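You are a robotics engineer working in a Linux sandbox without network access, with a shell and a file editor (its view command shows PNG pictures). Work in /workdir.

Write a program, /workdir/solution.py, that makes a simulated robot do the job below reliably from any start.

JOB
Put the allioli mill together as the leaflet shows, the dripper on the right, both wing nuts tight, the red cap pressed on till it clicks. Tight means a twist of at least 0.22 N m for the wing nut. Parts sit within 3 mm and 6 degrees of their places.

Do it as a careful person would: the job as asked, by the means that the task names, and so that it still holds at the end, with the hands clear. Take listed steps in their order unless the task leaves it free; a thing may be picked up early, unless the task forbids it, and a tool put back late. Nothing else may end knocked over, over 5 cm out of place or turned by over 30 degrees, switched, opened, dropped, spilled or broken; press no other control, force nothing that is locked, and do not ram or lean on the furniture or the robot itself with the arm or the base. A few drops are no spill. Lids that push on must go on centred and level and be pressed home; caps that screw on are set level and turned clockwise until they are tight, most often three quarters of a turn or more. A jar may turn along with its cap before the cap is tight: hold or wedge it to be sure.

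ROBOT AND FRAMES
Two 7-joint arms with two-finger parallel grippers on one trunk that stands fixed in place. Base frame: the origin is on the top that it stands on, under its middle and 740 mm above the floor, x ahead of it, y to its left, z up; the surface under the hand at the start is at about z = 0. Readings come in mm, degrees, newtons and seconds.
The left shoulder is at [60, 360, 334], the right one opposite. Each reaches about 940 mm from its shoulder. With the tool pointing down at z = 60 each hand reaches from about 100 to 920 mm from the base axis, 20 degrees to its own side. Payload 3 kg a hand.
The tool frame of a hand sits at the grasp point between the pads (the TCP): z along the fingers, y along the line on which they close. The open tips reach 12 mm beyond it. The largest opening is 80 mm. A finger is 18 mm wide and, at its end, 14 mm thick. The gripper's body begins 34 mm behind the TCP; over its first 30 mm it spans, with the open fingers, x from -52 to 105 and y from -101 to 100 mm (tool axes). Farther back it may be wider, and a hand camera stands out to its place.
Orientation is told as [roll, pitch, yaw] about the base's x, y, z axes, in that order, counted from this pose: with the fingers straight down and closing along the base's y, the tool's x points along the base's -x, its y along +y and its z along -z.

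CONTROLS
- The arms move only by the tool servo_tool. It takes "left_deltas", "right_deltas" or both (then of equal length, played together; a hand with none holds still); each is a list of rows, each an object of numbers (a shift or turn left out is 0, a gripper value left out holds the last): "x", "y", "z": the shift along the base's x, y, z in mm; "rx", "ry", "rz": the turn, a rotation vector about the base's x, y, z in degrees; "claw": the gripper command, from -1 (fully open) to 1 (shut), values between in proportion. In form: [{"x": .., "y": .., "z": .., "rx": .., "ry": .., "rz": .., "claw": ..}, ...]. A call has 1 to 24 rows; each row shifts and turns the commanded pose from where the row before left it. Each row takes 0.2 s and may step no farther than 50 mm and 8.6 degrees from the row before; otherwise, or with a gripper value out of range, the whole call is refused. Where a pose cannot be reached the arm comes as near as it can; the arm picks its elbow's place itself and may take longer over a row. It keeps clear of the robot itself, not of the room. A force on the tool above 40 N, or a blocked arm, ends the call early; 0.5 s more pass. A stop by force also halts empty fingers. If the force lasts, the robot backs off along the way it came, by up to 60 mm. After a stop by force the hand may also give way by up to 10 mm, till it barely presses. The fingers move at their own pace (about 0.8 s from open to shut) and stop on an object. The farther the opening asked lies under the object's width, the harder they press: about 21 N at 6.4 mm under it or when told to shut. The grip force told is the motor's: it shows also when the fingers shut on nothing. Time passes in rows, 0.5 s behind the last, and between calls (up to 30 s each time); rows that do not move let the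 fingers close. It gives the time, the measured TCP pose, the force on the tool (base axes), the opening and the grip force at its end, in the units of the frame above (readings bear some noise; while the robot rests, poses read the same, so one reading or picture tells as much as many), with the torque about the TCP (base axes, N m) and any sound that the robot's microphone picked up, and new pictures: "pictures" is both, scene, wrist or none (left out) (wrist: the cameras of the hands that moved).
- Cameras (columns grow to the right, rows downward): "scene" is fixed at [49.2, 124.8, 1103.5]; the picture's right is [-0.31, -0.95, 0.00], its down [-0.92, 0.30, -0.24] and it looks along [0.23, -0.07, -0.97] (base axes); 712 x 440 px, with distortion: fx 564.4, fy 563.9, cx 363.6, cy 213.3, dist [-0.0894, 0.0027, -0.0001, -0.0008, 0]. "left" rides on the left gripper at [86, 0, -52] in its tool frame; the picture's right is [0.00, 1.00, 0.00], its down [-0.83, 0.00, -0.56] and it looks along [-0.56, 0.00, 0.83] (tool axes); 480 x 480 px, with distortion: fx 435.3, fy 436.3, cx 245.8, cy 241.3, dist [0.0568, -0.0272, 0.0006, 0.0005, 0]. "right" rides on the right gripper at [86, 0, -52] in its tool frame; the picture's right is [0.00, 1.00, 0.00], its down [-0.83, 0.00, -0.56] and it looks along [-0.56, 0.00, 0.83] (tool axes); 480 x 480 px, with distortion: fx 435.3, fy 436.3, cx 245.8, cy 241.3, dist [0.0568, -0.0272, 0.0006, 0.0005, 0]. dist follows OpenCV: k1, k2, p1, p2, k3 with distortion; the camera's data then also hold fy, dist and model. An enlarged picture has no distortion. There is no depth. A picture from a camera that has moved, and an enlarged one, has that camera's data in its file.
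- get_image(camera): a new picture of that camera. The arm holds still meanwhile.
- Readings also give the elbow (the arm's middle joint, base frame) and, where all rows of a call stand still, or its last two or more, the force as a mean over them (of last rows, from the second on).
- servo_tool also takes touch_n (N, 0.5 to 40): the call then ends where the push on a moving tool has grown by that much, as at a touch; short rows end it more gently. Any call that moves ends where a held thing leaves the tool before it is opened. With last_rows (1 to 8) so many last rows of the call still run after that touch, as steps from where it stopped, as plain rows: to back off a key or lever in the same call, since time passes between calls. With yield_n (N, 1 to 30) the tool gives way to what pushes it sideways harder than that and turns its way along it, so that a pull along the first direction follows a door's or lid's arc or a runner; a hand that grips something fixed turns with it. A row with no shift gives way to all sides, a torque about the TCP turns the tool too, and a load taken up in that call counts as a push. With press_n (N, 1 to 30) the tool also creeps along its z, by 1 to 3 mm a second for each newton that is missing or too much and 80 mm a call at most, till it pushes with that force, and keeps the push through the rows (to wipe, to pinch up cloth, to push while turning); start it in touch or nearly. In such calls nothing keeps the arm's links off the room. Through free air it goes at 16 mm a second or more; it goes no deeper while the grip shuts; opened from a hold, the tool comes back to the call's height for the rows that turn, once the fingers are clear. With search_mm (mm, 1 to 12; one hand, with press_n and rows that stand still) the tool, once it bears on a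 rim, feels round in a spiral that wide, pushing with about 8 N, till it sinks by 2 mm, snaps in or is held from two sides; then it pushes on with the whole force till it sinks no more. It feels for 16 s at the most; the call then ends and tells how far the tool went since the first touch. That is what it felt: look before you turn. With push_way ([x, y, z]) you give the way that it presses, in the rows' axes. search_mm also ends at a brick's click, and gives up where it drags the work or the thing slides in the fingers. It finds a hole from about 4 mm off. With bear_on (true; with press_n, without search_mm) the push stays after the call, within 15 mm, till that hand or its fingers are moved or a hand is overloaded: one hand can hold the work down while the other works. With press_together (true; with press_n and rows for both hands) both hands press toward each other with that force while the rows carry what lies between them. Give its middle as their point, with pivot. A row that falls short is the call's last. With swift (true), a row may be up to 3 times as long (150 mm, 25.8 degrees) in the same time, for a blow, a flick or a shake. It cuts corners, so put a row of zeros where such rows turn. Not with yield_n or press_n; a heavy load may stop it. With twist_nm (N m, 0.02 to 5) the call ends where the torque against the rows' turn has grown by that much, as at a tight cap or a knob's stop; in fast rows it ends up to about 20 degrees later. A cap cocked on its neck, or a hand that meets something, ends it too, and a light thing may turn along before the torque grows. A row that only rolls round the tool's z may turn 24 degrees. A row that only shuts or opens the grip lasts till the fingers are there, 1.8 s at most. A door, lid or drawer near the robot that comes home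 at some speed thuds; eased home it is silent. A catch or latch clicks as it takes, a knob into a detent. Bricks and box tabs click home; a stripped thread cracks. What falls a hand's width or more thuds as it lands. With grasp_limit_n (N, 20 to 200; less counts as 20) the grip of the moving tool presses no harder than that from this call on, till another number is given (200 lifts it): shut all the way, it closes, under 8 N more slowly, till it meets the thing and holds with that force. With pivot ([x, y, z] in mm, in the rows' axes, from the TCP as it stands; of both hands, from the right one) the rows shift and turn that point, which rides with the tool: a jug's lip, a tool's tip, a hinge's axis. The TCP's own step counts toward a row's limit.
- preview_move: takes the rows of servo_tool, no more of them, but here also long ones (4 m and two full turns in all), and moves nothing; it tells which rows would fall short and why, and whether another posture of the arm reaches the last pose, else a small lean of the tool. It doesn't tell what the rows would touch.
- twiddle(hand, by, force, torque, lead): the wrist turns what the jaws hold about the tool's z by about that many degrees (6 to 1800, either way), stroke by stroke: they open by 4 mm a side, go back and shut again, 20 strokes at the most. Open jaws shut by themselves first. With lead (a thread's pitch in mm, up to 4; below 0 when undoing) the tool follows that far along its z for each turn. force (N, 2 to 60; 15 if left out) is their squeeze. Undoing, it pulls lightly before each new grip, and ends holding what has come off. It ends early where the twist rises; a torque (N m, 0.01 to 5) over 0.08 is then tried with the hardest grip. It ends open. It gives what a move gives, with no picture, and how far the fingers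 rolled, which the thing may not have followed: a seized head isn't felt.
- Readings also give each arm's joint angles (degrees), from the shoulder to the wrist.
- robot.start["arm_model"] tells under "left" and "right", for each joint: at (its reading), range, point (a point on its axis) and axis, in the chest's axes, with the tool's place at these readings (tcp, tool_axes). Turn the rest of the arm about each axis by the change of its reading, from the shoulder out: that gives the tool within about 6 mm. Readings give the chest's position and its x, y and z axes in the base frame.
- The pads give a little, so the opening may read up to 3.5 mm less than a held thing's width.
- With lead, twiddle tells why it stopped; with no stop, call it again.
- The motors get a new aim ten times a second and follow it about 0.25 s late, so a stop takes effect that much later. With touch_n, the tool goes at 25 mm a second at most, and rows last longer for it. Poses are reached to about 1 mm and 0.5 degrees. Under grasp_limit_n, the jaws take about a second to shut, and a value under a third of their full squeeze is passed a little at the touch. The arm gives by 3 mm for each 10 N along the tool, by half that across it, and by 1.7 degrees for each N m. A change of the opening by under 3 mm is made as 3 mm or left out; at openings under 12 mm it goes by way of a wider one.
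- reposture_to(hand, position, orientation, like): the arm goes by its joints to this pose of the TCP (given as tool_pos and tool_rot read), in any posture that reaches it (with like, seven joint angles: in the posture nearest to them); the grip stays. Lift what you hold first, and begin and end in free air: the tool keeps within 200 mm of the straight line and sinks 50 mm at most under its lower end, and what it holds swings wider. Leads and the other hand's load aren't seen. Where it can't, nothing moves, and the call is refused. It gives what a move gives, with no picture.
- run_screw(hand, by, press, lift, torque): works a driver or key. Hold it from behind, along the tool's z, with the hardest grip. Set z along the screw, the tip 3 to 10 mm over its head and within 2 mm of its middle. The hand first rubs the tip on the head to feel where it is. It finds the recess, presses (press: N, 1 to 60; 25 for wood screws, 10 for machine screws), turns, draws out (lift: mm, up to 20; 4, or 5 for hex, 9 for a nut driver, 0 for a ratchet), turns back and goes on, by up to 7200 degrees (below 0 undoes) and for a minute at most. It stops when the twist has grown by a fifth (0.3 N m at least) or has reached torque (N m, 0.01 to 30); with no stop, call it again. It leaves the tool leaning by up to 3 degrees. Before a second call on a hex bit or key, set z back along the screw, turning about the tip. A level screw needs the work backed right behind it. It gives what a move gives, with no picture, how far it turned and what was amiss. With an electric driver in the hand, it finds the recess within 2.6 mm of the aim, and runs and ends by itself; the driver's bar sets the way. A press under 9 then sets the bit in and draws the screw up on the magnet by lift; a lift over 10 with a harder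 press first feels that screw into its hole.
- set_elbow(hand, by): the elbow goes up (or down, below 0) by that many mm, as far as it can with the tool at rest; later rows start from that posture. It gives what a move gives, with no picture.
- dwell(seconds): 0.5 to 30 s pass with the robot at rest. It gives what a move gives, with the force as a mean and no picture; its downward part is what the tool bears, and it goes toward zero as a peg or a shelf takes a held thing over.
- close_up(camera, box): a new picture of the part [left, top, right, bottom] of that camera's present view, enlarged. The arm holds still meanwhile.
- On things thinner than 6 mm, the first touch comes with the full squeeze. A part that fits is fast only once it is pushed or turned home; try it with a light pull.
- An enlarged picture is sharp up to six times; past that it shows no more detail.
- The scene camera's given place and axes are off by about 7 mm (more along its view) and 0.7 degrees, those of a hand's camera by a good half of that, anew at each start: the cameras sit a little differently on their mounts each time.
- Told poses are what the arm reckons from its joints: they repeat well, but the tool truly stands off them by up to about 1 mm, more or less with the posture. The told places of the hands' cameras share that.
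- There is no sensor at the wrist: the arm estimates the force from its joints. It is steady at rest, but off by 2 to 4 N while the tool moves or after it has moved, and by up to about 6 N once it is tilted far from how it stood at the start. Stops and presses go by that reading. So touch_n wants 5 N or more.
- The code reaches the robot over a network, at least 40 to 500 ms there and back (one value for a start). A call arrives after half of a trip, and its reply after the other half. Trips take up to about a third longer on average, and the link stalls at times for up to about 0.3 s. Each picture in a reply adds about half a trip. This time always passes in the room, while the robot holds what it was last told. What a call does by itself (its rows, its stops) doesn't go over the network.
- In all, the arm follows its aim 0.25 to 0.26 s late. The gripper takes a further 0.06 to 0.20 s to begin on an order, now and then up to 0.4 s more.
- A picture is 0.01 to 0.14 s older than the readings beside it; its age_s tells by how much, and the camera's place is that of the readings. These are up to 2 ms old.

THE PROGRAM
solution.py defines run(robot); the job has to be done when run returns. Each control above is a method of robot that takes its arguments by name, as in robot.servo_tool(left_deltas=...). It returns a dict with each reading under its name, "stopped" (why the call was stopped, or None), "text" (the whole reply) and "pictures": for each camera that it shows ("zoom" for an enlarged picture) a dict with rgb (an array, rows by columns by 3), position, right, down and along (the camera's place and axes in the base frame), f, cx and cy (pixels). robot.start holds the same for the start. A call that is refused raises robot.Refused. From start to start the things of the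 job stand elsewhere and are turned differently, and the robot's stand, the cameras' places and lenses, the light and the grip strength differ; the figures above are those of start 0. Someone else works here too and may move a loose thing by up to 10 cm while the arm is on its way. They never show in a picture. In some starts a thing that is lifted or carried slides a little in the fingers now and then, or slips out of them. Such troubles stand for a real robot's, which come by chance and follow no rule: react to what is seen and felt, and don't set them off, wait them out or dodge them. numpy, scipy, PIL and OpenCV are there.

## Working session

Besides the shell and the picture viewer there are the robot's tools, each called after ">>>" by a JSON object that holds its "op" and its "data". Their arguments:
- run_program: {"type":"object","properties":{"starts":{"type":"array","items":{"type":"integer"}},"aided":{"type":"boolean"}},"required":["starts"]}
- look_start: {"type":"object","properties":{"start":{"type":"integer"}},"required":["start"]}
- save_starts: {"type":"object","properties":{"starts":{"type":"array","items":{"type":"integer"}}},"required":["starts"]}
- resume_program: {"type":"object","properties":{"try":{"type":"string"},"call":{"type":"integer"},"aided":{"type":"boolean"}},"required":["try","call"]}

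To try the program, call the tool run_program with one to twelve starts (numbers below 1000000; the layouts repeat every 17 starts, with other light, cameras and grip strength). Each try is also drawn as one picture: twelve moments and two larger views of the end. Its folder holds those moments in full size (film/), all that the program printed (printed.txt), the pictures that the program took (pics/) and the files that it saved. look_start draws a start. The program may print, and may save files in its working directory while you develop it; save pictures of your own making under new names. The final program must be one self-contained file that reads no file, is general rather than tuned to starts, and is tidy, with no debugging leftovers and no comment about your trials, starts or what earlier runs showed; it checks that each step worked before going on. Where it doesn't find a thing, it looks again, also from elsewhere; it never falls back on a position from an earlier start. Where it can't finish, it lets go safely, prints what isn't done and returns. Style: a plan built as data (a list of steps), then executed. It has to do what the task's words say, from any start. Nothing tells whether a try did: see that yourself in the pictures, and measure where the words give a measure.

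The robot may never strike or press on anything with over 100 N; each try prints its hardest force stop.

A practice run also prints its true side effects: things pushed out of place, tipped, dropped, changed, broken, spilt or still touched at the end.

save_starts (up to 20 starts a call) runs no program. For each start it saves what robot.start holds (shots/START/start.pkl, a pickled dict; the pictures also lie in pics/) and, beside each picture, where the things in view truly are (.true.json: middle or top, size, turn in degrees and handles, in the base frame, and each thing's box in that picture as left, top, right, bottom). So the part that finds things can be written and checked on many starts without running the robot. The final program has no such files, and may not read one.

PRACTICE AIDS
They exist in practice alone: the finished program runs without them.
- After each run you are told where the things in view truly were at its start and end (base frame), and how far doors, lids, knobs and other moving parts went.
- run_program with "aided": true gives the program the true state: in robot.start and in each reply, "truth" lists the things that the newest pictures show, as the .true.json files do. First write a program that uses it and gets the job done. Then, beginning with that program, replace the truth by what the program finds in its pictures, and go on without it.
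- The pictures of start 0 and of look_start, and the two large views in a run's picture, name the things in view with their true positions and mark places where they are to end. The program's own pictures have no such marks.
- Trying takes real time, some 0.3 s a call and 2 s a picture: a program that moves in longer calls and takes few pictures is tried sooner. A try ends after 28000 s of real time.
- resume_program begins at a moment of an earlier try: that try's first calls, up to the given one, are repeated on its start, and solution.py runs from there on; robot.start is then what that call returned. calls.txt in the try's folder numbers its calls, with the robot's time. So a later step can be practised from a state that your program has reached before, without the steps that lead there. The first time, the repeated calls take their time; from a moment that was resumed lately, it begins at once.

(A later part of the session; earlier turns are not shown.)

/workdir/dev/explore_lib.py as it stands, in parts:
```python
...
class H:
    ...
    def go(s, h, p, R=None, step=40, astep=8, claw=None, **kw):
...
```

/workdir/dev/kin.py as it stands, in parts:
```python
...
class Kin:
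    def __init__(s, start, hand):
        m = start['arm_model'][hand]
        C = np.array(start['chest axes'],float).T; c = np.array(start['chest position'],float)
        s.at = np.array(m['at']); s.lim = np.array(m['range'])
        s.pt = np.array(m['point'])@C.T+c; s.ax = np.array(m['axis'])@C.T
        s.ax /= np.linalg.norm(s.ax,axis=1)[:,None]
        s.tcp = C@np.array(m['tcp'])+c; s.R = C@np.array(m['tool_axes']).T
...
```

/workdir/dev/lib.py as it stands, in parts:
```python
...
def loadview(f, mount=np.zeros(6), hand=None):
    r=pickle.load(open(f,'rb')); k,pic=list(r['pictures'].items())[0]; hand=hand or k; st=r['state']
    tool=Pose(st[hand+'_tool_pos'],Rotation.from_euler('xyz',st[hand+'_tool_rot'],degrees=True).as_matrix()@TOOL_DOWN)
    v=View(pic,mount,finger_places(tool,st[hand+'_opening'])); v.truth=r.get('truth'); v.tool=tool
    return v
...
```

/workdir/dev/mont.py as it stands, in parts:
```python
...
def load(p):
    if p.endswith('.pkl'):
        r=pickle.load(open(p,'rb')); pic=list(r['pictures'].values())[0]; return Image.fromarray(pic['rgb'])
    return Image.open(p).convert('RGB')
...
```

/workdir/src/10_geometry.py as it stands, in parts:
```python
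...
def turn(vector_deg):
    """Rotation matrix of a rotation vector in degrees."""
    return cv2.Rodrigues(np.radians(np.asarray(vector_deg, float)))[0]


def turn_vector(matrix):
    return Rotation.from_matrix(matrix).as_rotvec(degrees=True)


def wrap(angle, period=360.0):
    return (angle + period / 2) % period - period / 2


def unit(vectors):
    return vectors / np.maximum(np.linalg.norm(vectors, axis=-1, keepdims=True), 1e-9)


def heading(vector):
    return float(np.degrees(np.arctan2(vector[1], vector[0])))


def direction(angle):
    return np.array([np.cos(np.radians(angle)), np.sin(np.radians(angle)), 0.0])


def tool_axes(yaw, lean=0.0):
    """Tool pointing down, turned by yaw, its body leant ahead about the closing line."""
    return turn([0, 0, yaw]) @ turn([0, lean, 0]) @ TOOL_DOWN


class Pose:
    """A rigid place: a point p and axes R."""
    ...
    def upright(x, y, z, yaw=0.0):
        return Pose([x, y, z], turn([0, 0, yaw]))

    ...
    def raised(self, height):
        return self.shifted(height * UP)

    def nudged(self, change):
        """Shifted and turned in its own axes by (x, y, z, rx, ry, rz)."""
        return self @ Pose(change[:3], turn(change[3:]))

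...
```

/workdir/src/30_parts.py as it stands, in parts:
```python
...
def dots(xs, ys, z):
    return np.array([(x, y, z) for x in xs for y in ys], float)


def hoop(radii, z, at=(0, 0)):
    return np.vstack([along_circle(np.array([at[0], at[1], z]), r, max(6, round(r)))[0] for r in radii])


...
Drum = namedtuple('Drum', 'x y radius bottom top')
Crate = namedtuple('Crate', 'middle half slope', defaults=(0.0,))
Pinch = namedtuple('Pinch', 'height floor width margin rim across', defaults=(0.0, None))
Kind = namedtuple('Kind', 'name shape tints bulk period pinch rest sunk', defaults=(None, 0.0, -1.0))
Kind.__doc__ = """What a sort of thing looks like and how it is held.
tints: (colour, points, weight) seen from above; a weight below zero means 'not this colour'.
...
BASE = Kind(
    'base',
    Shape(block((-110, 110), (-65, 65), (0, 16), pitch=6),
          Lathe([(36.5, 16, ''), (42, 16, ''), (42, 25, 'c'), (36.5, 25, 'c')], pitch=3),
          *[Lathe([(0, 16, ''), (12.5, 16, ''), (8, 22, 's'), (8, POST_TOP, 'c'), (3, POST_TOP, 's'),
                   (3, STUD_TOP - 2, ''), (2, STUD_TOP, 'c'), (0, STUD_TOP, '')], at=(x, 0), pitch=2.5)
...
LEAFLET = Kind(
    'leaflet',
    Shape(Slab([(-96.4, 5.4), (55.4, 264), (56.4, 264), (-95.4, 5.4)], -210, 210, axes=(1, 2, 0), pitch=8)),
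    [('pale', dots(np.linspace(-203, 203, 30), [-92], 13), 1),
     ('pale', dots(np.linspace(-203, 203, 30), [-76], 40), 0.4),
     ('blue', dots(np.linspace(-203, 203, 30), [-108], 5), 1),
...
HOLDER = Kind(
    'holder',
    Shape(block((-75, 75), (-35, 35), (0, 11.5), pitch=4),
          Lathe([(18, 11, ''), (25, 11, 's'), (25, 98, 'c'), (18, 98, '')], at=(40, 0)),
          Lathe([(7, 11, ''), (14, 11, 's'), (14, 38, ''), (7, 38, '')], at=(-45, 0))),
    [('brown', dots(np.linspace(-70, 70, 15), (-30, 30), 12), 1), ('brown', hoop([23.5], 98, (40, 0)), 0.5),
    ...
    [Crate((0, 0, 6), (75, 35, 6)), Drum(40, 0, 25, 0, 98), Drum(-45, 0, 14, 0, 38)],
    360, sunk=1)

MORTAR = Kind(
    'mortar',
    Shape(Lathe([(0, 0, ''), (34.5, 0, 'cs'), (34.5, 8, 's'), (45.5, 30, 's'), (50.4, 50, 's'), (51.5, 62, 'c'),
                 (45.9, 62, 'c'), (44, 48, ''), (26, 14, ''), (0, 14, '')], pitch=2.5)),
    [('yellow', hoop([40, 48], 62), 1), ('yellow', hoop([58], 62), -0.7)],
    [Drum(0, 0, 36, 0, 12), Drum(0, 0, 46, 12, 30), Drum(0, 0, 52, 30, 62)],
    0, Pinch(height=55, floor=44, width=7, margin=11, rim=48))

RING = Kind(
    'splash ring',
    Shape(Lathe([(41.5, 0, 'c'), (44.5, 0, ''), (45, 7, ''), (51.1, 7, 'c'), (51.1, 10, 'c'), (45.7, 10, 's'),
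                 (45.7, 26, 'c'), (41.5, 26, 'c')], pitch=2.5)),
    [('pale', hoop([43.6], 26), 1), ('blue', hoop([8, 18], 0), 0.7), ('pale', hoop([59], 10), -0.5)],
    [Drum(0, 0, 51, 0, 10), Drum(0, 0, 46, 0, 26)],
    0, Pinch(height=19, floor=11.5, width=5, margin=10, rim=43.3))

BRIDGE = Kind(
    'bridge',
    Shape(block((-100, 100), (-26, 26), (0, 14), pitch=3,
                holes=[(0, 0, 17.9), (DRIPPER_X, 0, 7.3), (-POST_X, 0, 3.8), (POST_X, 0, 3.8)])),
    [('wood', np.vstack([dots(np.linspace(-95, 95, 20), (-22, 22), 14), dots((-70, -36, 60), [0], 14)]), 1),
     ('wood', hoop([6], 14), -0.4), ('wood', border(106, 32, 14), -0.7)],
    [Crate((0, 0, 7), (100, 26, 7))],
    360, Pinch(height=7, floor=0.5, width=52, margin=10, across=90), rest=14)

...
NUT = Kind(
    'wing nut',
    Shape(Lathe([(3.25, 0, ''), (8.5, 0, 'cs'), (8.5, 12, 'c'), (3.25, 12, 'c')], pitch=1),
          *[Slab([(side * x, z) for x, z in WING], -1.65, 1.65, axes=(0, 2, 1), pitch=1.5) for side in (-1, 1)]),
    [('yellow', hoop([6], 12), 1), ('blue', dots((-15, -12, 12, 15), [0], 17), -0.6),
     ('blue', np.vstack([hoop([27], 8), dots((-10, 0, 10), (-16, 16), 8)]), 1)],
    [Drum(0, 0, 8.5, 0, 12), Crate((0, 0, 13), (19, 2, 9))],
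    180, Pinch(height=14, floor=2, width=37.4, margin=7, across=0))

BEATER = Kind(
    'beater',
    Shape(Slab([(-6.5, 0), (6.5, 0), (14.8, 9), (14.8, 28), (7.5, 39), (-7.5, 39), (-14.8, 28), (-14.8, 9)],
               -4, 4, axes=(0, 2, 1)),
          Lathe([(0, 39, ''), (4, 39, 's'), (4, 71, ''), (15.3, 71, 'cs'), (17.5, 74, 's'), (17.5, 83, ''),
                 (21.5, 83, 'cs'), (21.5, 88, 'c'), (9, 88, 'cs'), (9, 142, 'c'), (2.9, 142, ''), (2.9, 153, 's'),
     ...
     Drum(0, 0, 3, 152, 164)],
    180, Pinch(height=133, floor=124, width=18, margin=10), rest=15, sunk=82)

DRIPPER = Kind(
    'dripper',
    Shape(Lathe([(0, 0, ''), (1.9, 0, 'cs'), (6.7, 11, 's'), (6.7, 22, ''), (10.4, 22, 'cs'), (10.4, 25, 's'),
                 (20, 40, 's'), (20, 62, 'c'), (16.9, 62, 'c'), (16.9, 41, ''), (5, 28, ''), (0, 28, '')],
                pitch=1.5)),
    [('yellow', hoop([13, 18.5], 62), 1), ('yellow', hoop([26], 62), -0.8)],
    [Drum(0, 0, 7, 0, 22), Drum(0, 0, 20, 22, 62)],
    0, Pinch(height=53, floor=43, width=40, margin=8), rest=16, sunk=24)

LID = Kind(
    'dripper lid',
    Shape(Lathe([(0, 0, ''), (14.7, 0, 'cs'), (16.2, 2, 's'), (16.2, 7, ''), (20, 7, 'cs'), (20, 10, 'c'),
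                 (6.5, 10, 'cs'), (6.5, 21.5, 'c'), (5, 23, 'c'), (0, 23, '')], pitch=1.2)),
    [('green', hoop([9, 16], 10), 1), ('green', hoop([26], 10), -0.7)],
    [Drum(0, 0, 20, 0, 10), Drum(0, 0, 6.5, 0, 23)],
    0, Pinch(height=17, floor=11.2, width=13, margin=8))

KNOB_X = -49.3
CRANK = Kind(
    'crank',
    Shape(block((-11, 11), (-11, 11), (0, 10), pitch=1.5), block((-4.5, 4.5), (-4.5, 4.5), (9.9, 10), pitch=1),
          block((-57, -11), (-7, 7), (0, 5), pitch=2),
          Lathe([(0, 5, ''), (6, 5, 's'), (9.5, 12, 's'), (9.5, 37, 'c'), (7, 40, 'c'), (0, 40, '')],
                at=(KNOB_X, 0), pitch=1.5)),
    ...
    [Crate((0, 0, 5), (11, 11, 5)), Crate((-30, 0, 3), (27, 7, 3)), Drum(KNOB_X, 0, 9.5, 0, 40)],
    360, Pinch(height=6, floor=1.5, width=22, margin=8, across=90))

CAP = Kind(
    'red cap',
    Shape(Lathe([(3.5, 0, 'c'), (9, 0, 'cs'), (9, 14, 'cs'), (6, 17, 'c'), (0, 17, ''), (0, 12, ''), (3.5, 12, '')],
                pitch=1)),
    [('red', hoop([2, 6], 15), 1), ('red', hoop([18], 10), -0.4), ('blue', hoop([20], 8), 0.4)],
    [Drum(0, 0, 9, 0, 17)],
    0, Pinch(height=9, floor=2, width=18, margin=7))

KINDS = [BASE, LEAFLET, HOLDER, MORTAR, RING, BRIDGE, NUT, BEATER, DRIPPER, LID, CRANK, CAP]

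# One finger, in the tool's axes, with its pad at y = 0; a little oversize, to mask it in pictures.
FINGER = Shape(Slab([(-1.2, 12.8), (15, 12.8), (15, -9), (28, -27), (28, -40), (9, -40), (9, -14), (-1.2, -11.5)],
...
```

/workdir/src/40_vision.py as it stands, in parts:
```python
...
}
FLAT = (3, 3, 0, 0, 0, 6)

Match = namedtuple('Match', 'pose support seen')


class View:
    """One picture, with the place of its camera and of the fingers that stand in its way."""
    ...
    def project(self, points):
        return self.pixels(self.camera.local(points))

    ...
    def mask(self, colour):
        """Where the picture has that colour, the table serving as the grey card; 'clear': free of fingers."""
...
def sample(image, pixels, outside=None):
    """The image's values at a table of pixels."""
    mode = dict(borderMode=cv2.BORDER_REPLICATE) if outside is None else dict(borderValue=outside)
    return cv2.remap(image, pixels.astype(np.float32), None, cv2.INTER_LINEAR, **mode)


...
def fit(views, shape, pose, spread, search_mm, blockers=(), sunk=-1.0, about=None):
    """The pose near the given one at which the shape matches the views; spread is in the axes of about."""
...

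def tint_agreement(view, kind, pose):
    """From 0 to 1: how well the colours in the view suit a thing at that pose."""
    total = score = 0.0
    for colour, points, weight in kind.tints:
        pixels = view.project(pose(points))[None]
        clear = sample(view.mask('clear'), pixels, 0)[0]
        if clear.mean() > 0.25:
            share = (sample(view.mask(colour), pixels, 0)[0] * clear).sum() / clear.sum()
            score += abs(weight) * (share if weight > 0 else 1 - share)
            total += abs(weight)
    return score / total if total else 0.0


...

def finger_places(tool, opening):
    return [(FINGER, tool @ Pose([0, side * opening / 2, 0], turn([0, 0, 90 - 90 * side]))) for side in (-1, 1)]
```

```bash
cd /workdir && python - <<'E'
import re
p='src/40_vision.py'; s=open(p).read()
s=s.replace("FLAT = (3, 3, 0, 0, 0, 6)\n\n","\n")
i=s.index('def tint_agreement'); j=s.index('def finger_places')
s=s[:i]+'''def tint_share(views, colour, weight, points):
    """For a table of points: how far the views agree that they have (or, by the weight's sign, lack) the colour."""
    agreed, seen = 0.03, 0.05
    for view in views:
        pixels = view.project(points)
        clear, shown = sample(view.mask('clear'), pixels, 0), sample(view.mask(colour), pixels, 0)
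        agreed, seen = agreed + clear * (shown if weight > 0 else 1 - shown), seen + clear
    return agreed / seen


def blend(shares, kind):
    """From 0 to 1: how well all of a kind's colours are met."""
    weights = [abs(tint[2]) for tint in kind.tints]
    return np.exp(sum(weight * np.log(share + 0.01) for weight, share in zip(weights, shares)) / sum(weights))


def likely_places(views, kind, around, span, count, height):
    """Upright poses within span of a point at which the colours best suit that kind of thing."""
    extent = max(np.abs(points[:, :2]).max() for _, points, _ in kind.tints) * 1.42
    cell = 2.0 if extent < 100 else 3.0 if extent < 200 else 5.0
    half = int(extent / cell) + 2
    steps = np.arange(-int(span / cell) - half, int(span / cell) + half + 1) * cell
    grid = np.stack(np.meshgrid(around[0] + steps, around[1] + steps, indexing='ij'), -1)
    layers = [tint_share(views, colour, weight, np.dstack([grid, np.full(grid.shape[:2], points[0, 2] + height)]))
              for colour, points, weight in kind.tints]
    yaws = np.arange(0, kind.period, min(20.0, 200 * cell / extent)) if kind.period else [0.0]
    size = len(steps) - 2 * half
    best, best_yaw = np.zeros((size, size), np.float32), np.zeros((size, size))
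    for yaw in yaws:
        shares = []
        for layer, (_, points, _) in zip(layers, kind.tints):
            cells = np.round(points @ turn([0, 0, yaw]).T / cell).astype(int)[:, :2] + half
            shares.append(sum(layer[i:i + size, j:j + size] for i, j in cells) / len(cells))
        merit = blend(shares, kind)
        best_yaw[merit > best] = yaw
        best = np.maximum(best, merit)
    places = []
    for _ in range(count):
        i, j = np.unravel_index(best.argmax(), best.shape)
        if best[i, j] < 0.63:
            break
        places.append(Pose.upright(*grid[i + half, j + half], height, best_yaw[i, j]))
        cv2.circle(best, (int(j), int(i)), int(max(24, extent / 3) / cell), 0, -1)
    return places


def fit_standing(views, kind, pose, search_mm, blockers=()):
    """Fits a thing that stands upright at a known height; the support also counts its colours."""
    spread = (search_mm, search_mm, 0, 0, 0, 8 if kind.period else 0)
    match = fit(views, kind.shape, pose, spread, search_mm, blockers, kind.sunk)
    shares = [tint_share(views, colour, weight, match.pose(points)[None]).mean()
              for colour, points, weight in kind.tints]
    colours = np.clip((blend(shares, kind) - 0.45) / 0.3, 0, 1)
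    return match._replace(support=match.support * colours * min(1.0, match.seen / 25))


def seek(views, kind, around, span, count=1, blockers=(), is_free=lambda pose: True):
    """The best matches of that kind of thing, standing within span of a point."""
    matches = []
    for pose in filter(is_free, likely_places(views, kind, around, span, count + 3, kind.rest)):
        match = max((fit_standing(views, kind, pose.nudged([0, 0, 0, 0, 0, angle]), 5, blockers)
                     for angle in kind.guesses), key=lambda tried: tried.support)
        if match.support > FOUND and all(match.pose.gap(other.pose)[0] > 15 for other in matches):
            matches.append(match)
    return sorted(matches, key=lambda match: -match.support)[:count]


'''+s[j:]
s=s.replace("\nMatch = namedtuple","FOUND = 0.42\n\nMatch = namedtuple")
s=s.replace("}\n\nFOUND","}\nFOUND")
open(p,'w').write(s)

p='src/30_parts.py'; s=open(p).read()
s=s.replace("""Pinch = namedtuple('Pinch', 'height floor width margin rim across', defaults=(0.0, None))
Kind = namedtuple('Kind', 'name shape tints bulk period pinch rest sunk', defaults=(None, 0.0, -1.0))
""","""Pinch = namedtuple('Pinch', 'height floor width margin yaws at rim', defaults=(None, 0.0, 0.0))
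Pinch.__doc__ = \"\"\"A way to hold a thing. height: of the grasp point; floor: the lowest that a fingertip may come;
margin: room for each open finger; yaws: of the hand against the thing (None: any); at: along the thing's x;
rim: the radius of a wall that is pinched.\"\"\"
Kind = namedtuple('Kind', 'name shape tints bulk period pinches rest sunk guesses', defaults=((), 0.0, -1.0, (0,)))
""")
s=s.replace("""pinch: where the pads take it.  rest: the height of its foot before use.  sunk: hidden up to there.\"\"\"""",
"""pinches: the first is the one for fitting it, the others only serve to move it.
rest: the height of its foot before use.  sunk: hidden up to there.  guesses: turns that colours don't tell apart.\"\"\"""")
s=s.replace("360, sunk=1)\n\nMORTAR","360, sunk=1, guesses=(0, 180))\n\nMORTAR")
s=s.replace("0, Pinch(height=55, floor=44, width=7, margin=11, rim=48))","0, [Pinch(height=53, floor=41, width=6, margin=10, rim=48)])")
s=s.replace("0, Pinch(height=19, floor=11.5, width=5, margin=10, rim=43.3))","0, [Pinch(height=19, floor=11.5, width=4.2, margin=10, rim=43.6)])")
s=s.replace("360, Pinch(height=7, floor=0.5, width=52, margin=10, across=90), rest=14)","360, [Pinch(height=7, floor=1, width=52, margin=10, yaws=(0,), at=-12)], rest=14, guesses=(0, 180))")
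s=s.replace("180, Pinch(height=14, floor=2, width=37.4, margin=7, across=0))","180, [Pinch(height=14, floor=2, width=37.4, margin=7, yaws=(90, -90)),\n          Pinch(height=7, floor=2, width=17, margin=7, yaws=(0, 180))], guesses=(0, 60, 120))")
s=s.replace("180, Pinch(height=133, floor=124, width=18, margin=10), rest=15, sunk=82)","180, [Pinch(height=135, floor=120, width=18, margin=10)], rest=15, sunk=82, guesses=(0, 30, 60))")
s=s.replace("0, Pinch(height=53, floor=43, width=40, margin=8), rest=16, sunk=24)","0, [Pinch(height=57, floor=43, width=40, margin=8)], rest=16, sunk=24)")
s=s.replace("0, Pinch(height=17, floor=11.2, width=13, margin=8))","0, [Pinch(height=17, floor=11.5, width=13, margin=8)])")
s=s.replace("360, Pinch(height=6, floor=1.5, width=22, margin=8, across=90))","360, [Pinch(height=6, floor=2, width=22, margin=8, yaws=(180,)),\n          Pinch(height=28, floor=14, width=19, margin=8, at=KNOB_X)])")
s=s.replace("0, Pinch(height=9, floor=2, width=18, margin=7))","0, [Pinch(height=9, floor=2, width=18, margin=7)])")
s=s.replace("KINDS = [BASE, LEAFLET, HOLDER, MORTAR, RING, BRIDGE, NUT, BEATER, DRIPPER, LID, CRANK, CAP]\n",
"""BRIDGE_REST = Kind('bridge rest', None, [], [Crate((0, 0, 7), (66, 30, 7))], 180)
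ARM_FOOT = Kind('arm foot', None, [], [Drum(-30, 0, 112, 0, 60), Drum(0, 0, 85, 0, 400)], 0)
""")
open(p,'w').write(s)
E
cat > src/50_arm.py <<'E'


# -------------------------------------------------------------------- arms

class Trouble(Exception):
    """Something did not come off as it should."""


def rows_through(poses):
    """The servo rows that lead from the first pose through the others."""
    return [dict(zip(('x', 'y', 'z', 'rx', 'ry', 'rz'), map(float, (*(b.p - a.p), *turn_vector(b.R @ a.R.T)))))
            for a, b in zip(poses, poses[1:])]


def hand_yaw(tool):
    return heading(tool.R[:, 1]) - 90


class Hand:
    """One arm with its gripper and its camera."""
    ROWS = 24

    def __init__(self, robot, name):
        self.robot, self.name = robot, name
        self.side = 1 if name == 'left' else -1
        chest = Pose(robot.start['chest position'], np.transpose(robot.start['chest axes']))
        self.shoulder = chest(robot.start['arm_model'][name]['point'][0])
        self.mount = np.zeros(6)
        self.home = self.home_joints = self.mill = self.load = self.grip = None
        self.note(robot.start)

    def note(self, reply):
        axes = Rotation.from_euler('xyz', reply[self.name + '_tool_rot'], degrees=True).as_matrix()
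        self.pose = Pose(reply[self.name + '_tool_pos'], axes @ TOOL_DOWN)
        self.opening = reply[self.name + '_opening']
        self.joints = np.array(reply[self.name + '_joint angles'])
        self.reply = reply

    def wrist_turn(self, tool):
        """The hand's yaw against the arm's plane, counted from the middle of the wrist's range."""
        return wrap(hand_yaw(tool) - heading(tool.p - self.shoulder) + 45 * self.side)

    def glide(self, start, goal, step, swing):
        """Poses on the way to the goal, turning the way round that the wrist allows."""
        spin = (self.wrist_turn(goal) - self.wrist_turn(start)
                + wrap(heading(goal.p - self.shoulder) - heading(start.p - self.shoulder)))
        if start.gap(goal)[1] < 20:
            spin = wrap(spin)
        rest = turn_vector((turn(spin * UP) @ start.R).T @ goal.R)
        count = int(max(start.gap(goal)[0] / step, np.linalg.norm([spin, *rest]) / swing)) + 1
        return [Pose(start.p + share * (goal.p - start.p), turn(share * spin * UP) @ start.R @ turn(share * rest))
                for share in np.arange(1, count + 1) / count]

    def way(self, goals, step, swing):
        poses = [self.pose]
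        for goal in goals:
            poses += self.glide(poses[-1], goal, step, swing)
        return poses

    def can_reach(self, *goals):
        rows = rows_through(self.way(goals, 300, 60))
        return 'fall short' not in self.robot.preview_move(**{self.name + '_deltas': rows})['text']

    def play(self, rows, **options):
        """Plays the rows; tells why they were stopped, if they were."""
        for first in range(0, len(rows), self.ROWS):
            self.note(self.robot.servo_tool(**{self.name + '_deltas': rows[first:first + self.ROWS]}, **options))
            if self.reply['stopped']:
                return self.reply['stopped']
        return None

    def move(self, *goals, step=45.0):
        """Goes through the goals in free air."""
        stopped = self.play(rows_through(self.way(goals, step, 8.0)))
        if stopped:
            raise Trouble('the %s hand was stopped: %s' % (self.name, stopped))
        if self.pose.gap(goals[-1])[0] > 12:
            raise Trouble('the %s hand did not get there' % self.name)

    def feel(self, goal, step, force=8.0):
        """Goes slowly to the goal; tells whether it touched something first."""
        return bool(self.play(rows_through(self.way([goal], step, 3.0)), touch_n=force))

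    def settle(self, goal):
        """Works off what is left of the way to a near goal."""
        for _ in range(3):
            miss, angle = self.pose.gap(goal)
            if miss < 0.35 and angle < 0.35:
                break
            self.move(goal, step=10.0)

    def press(self, force, seconds, **options):
        """Pushes straight down with that force."""
        return self.play([{'z': 0.0}] * round(seconds / 0.2), press_n=force, push_way=[0, 0, -1], **options)

    def open_to(self, width):
        self.play([{'claw': float(np.clip(1 - width / 40, -1, 1))}])

    def view(self, picture):
        return View(picture, self.mount, finger_places(self.pose, self.opening))

    def look(self):
        return self.view(self.robot.get_image(camera=self.name)['pictures'][self.name])

    def look_closely(self, view, points):
        """An enlarged picture of the part of the view in which the points lie."""
        pixels = np.clip(view.project(points), 0, view.size - 1)
        half = np.clip(np.ptp(pixels, axis=0).max() / 2 + 14, 60, view.size.min() / 2 - 1)
        middle = np.clip((pixels.min(0) + pixels.max(0)) / 2, half, view.size - half)
        box = [int(edge) for edge in (*(middle - half), *(middle + half))]
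        return self.view(self.robot.close_up(camera=self.name, box=box)['pictures']['zoom'])

    def go_home(self):
        self.move(self.pose.raised(max(0.0, SAFE_HEIGHT - self.pose.p[2])), self.home)
        self.unwind()

    def unwind(self):
        """At home: brings the elbow back to where it was at first."""
        if self.home_joints is None:
            self.home_joints = self.joints
        elif np.abs(self.joints - self.home_joints).max() > 20:
            angles = Rotation.from_matrix(self.home.R @ TOOL_DOWN).as_euler('xyz', degrees=True)
            self.note(self.robot.reposture_to(hand=self.name, position=self.home.p.tolist(),
                                              orientation=angles.tolist(), like=self.home_joints.tolist()))
E
cat > src/60_room.py <<'E'


# ------------------------------------------------------ room and clearance

SAFE_HEIGHT = 300.0


def face(xs, ys, z, pitch=8.0):
    return dots(*(np.linspace(*ends, int(np.ptp(ends) / pitch) + 2) for ends in (xs, ys)), z)


# The undersides of the gripper's body, its plug box, the camera and the wrist, in the tool's axes.
HAND_POINTS = np.vstack([
    face((-21, 21), (-100, 100), -34),
    *[face((side * x, side * x), (-102, 102), z) for side in (-1, 1) for x, z in ((25, -48), (29, -62), (32, -80))],
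    face((-52, -28), (-20, 20), -59), face((-52, -52), (-20, 20), -96),
    face((32, 116), (-22, 22), -63), face((116, 116), (-22, 22), -100),
    hoop([50], -110), hoop([55], -170)])


def finger_points(opening):
    finger = np.vstack([face((-9, 9), (0, 14), 12, 5), face((-9, 9), (14, 14), -8, 5),
                        face((-10, 10), (27, 27), -26, 5)]) + (0, opening / 2, 0)
    return np.vstack([finger, finger * (1, -1, 1)])


def bulk_points(kind):
    """Points on the undersides of a thing's bulk."""
    return np.vstack([hoop([solid.radius, solid.radius / 2], solid.bottom, solid[:2]) if isinstance(solid, Drum)
                      else face((-solid.half[0], solid.half[0]), (-solid.half[1], solid.half[1]), -solid.half[2])
                      + solid.middle for solid in kind.bulk])


class Thing:
    """A thing in the room, where it was last seen or put."""

    def __init__(self, kind, pose, loose=False):
        self.kind, self.pose, self.loose = kind, pose, loose

    def distance(self, points):
        """From the nearest of the points to this thing's bulk."""
        local = self.pose.local(points)
        nearest = np.inf
        for solid in self.kind.bulk:
            if isinstance(solid, Drum):
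                beyond = np.stack([np.hypot(local[:, 0] - solid.x, local[:, 1] - solid.y) - solid.radius,
                                   local[:, 2] - solid.top], 1)
            else:
                beyond = np.abs((local - solid.middle) @ turn([solid.slope, 0, 0])) - solid.half
            gaps = np.linalg.norm(np.maximum(beyond, 0), axis=1) + np.minimum(beyond.max(1), 0)
            nearest = min(nearest, gaps.min())
        return nearest


Grasp = namedtuple('Grasp', 'hand pinch tool lean')


class Room:
    """The things on the table and the room that they leave to the hands."""

    def __init__(self, hands):
        self.things = [Thing(ARM_FOOT, Pose(hand.shoulder * (1, 1, 0))) for hand in hands]

    def add(self, kind, pose, loose=False):
        self.things.append(Thing(kind, pose, loose))
        return self.things[-1]

    def all(self, kind):
        return [thing for thing in self.things if thing.kind is kind]

    def clearance(self, points, skip=()):
        return min(thing.distance(points) for thing in self.things if thing not in skip)

    def blockers(self, around, skip=()):
        """Shapes near a point that may hide something there."""
        return [(thing.kind.shape, thing.pose) for thing in self.things
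                if thing.kind.shape and thing not in skip and thing.distance(around[None]) < 130]

    def hand_room(self, tool, opening, thing):
        """How much room a hand has that is about to take the thing or to let it go."""
        body, fingers = tool(HAND_POINTS), tool(finger_points(opening))
        return min(self.clearance(body), body[:, 2].min(), self.clearance(fingers, [thing]) + 3)

    def is_open(self, hand, goals, room):
        """Whether the hand and its load keep that much room on the way through the goals."""
        points = [HAND_POINTS, finger_points(hand.opening)]
        if hand.load:
            points.append(hand.grip(bulk_points(hand.load.kind)))
        points = np.vstack(points)
        poses = hand.way(goals, 30.0, 15.0)
        gaps = np.array([self.clearance(pose(points), [hand.load]) for pose in poses])
        return gaps.min() >= min(room, gaps[0] - 1, gaps[-1] - 1)

    def route(self, hand, goal, then=(), room=25.0):
        """Waypoints that lead the hand to the goal over whatever is in between, or None."""
        def at(pose, height):
            return pose.raised(max(0.0, height - pose.p[2]))

        low = min(hand.pose.p[2], goal.p[2])
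        tried = 0
        for height in np.arange(low, SAFE_HEIGHT + 80, 20.0):
            goals = [at(hand.pose, height), at(goal, height), goal]
            if self.is_open(hand, goals, room):
                if hand.can_reach(*goals, *then):
                    return goals
                tried += 1
                if tried == 2:
                    break
        return None


def lowest_tip(lean):
    """How far the fingertips reach below the grasp point."""
    return 12 * np.cos(np.radians(lean)) + 9 * abs(np.sin(np.radians(lean)))


def pinch_pose(pose, pinch, yaw, lean, side=1):
    """The tool's pose for that pinch of a thing at that pose."""
    height = max(pinch.height, pinch.floor + lowest_tip(lean))
    point = pose([pinch.at, 0, height]) + side * pinch.rim * direction(yaw + 90)
    return Pose(point - (height - pinch.height) * np.tan(np.radians(lean)) * 0.5 * -direction(yaw),
                tool_axes(yaw, lean))


def strain(hand, tool):
    """How awkward a pose is for an arm: 0 when easy, above 1 when it is hardly to be had."""
    wrist = tool([0, 0, -207]) - hand.shoulder
    ahead = unit(wrist * (1, 1, 0))
    span = np.linalg.norm(wrist - 88 * unit(np.cross(tool.R[:, 2], np.cross(ahead, tool.R[:, 2]))))
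    across = -hand.side * (tool.p[1] - hand.shoulder[1])
    return (max(0.0, 250 - span) / 70 + max(0.0, span - 640) / 70 + max(0.0, across - 420) / 250
            + max(0.0, abs(hand.wrist_turn(tool)) - 115) / 40)


def crowding(room):
    return max(0.0, 20 - room) / 12 + max(0.0, 6 - room) / 2
E
```

```text
(no output)
```

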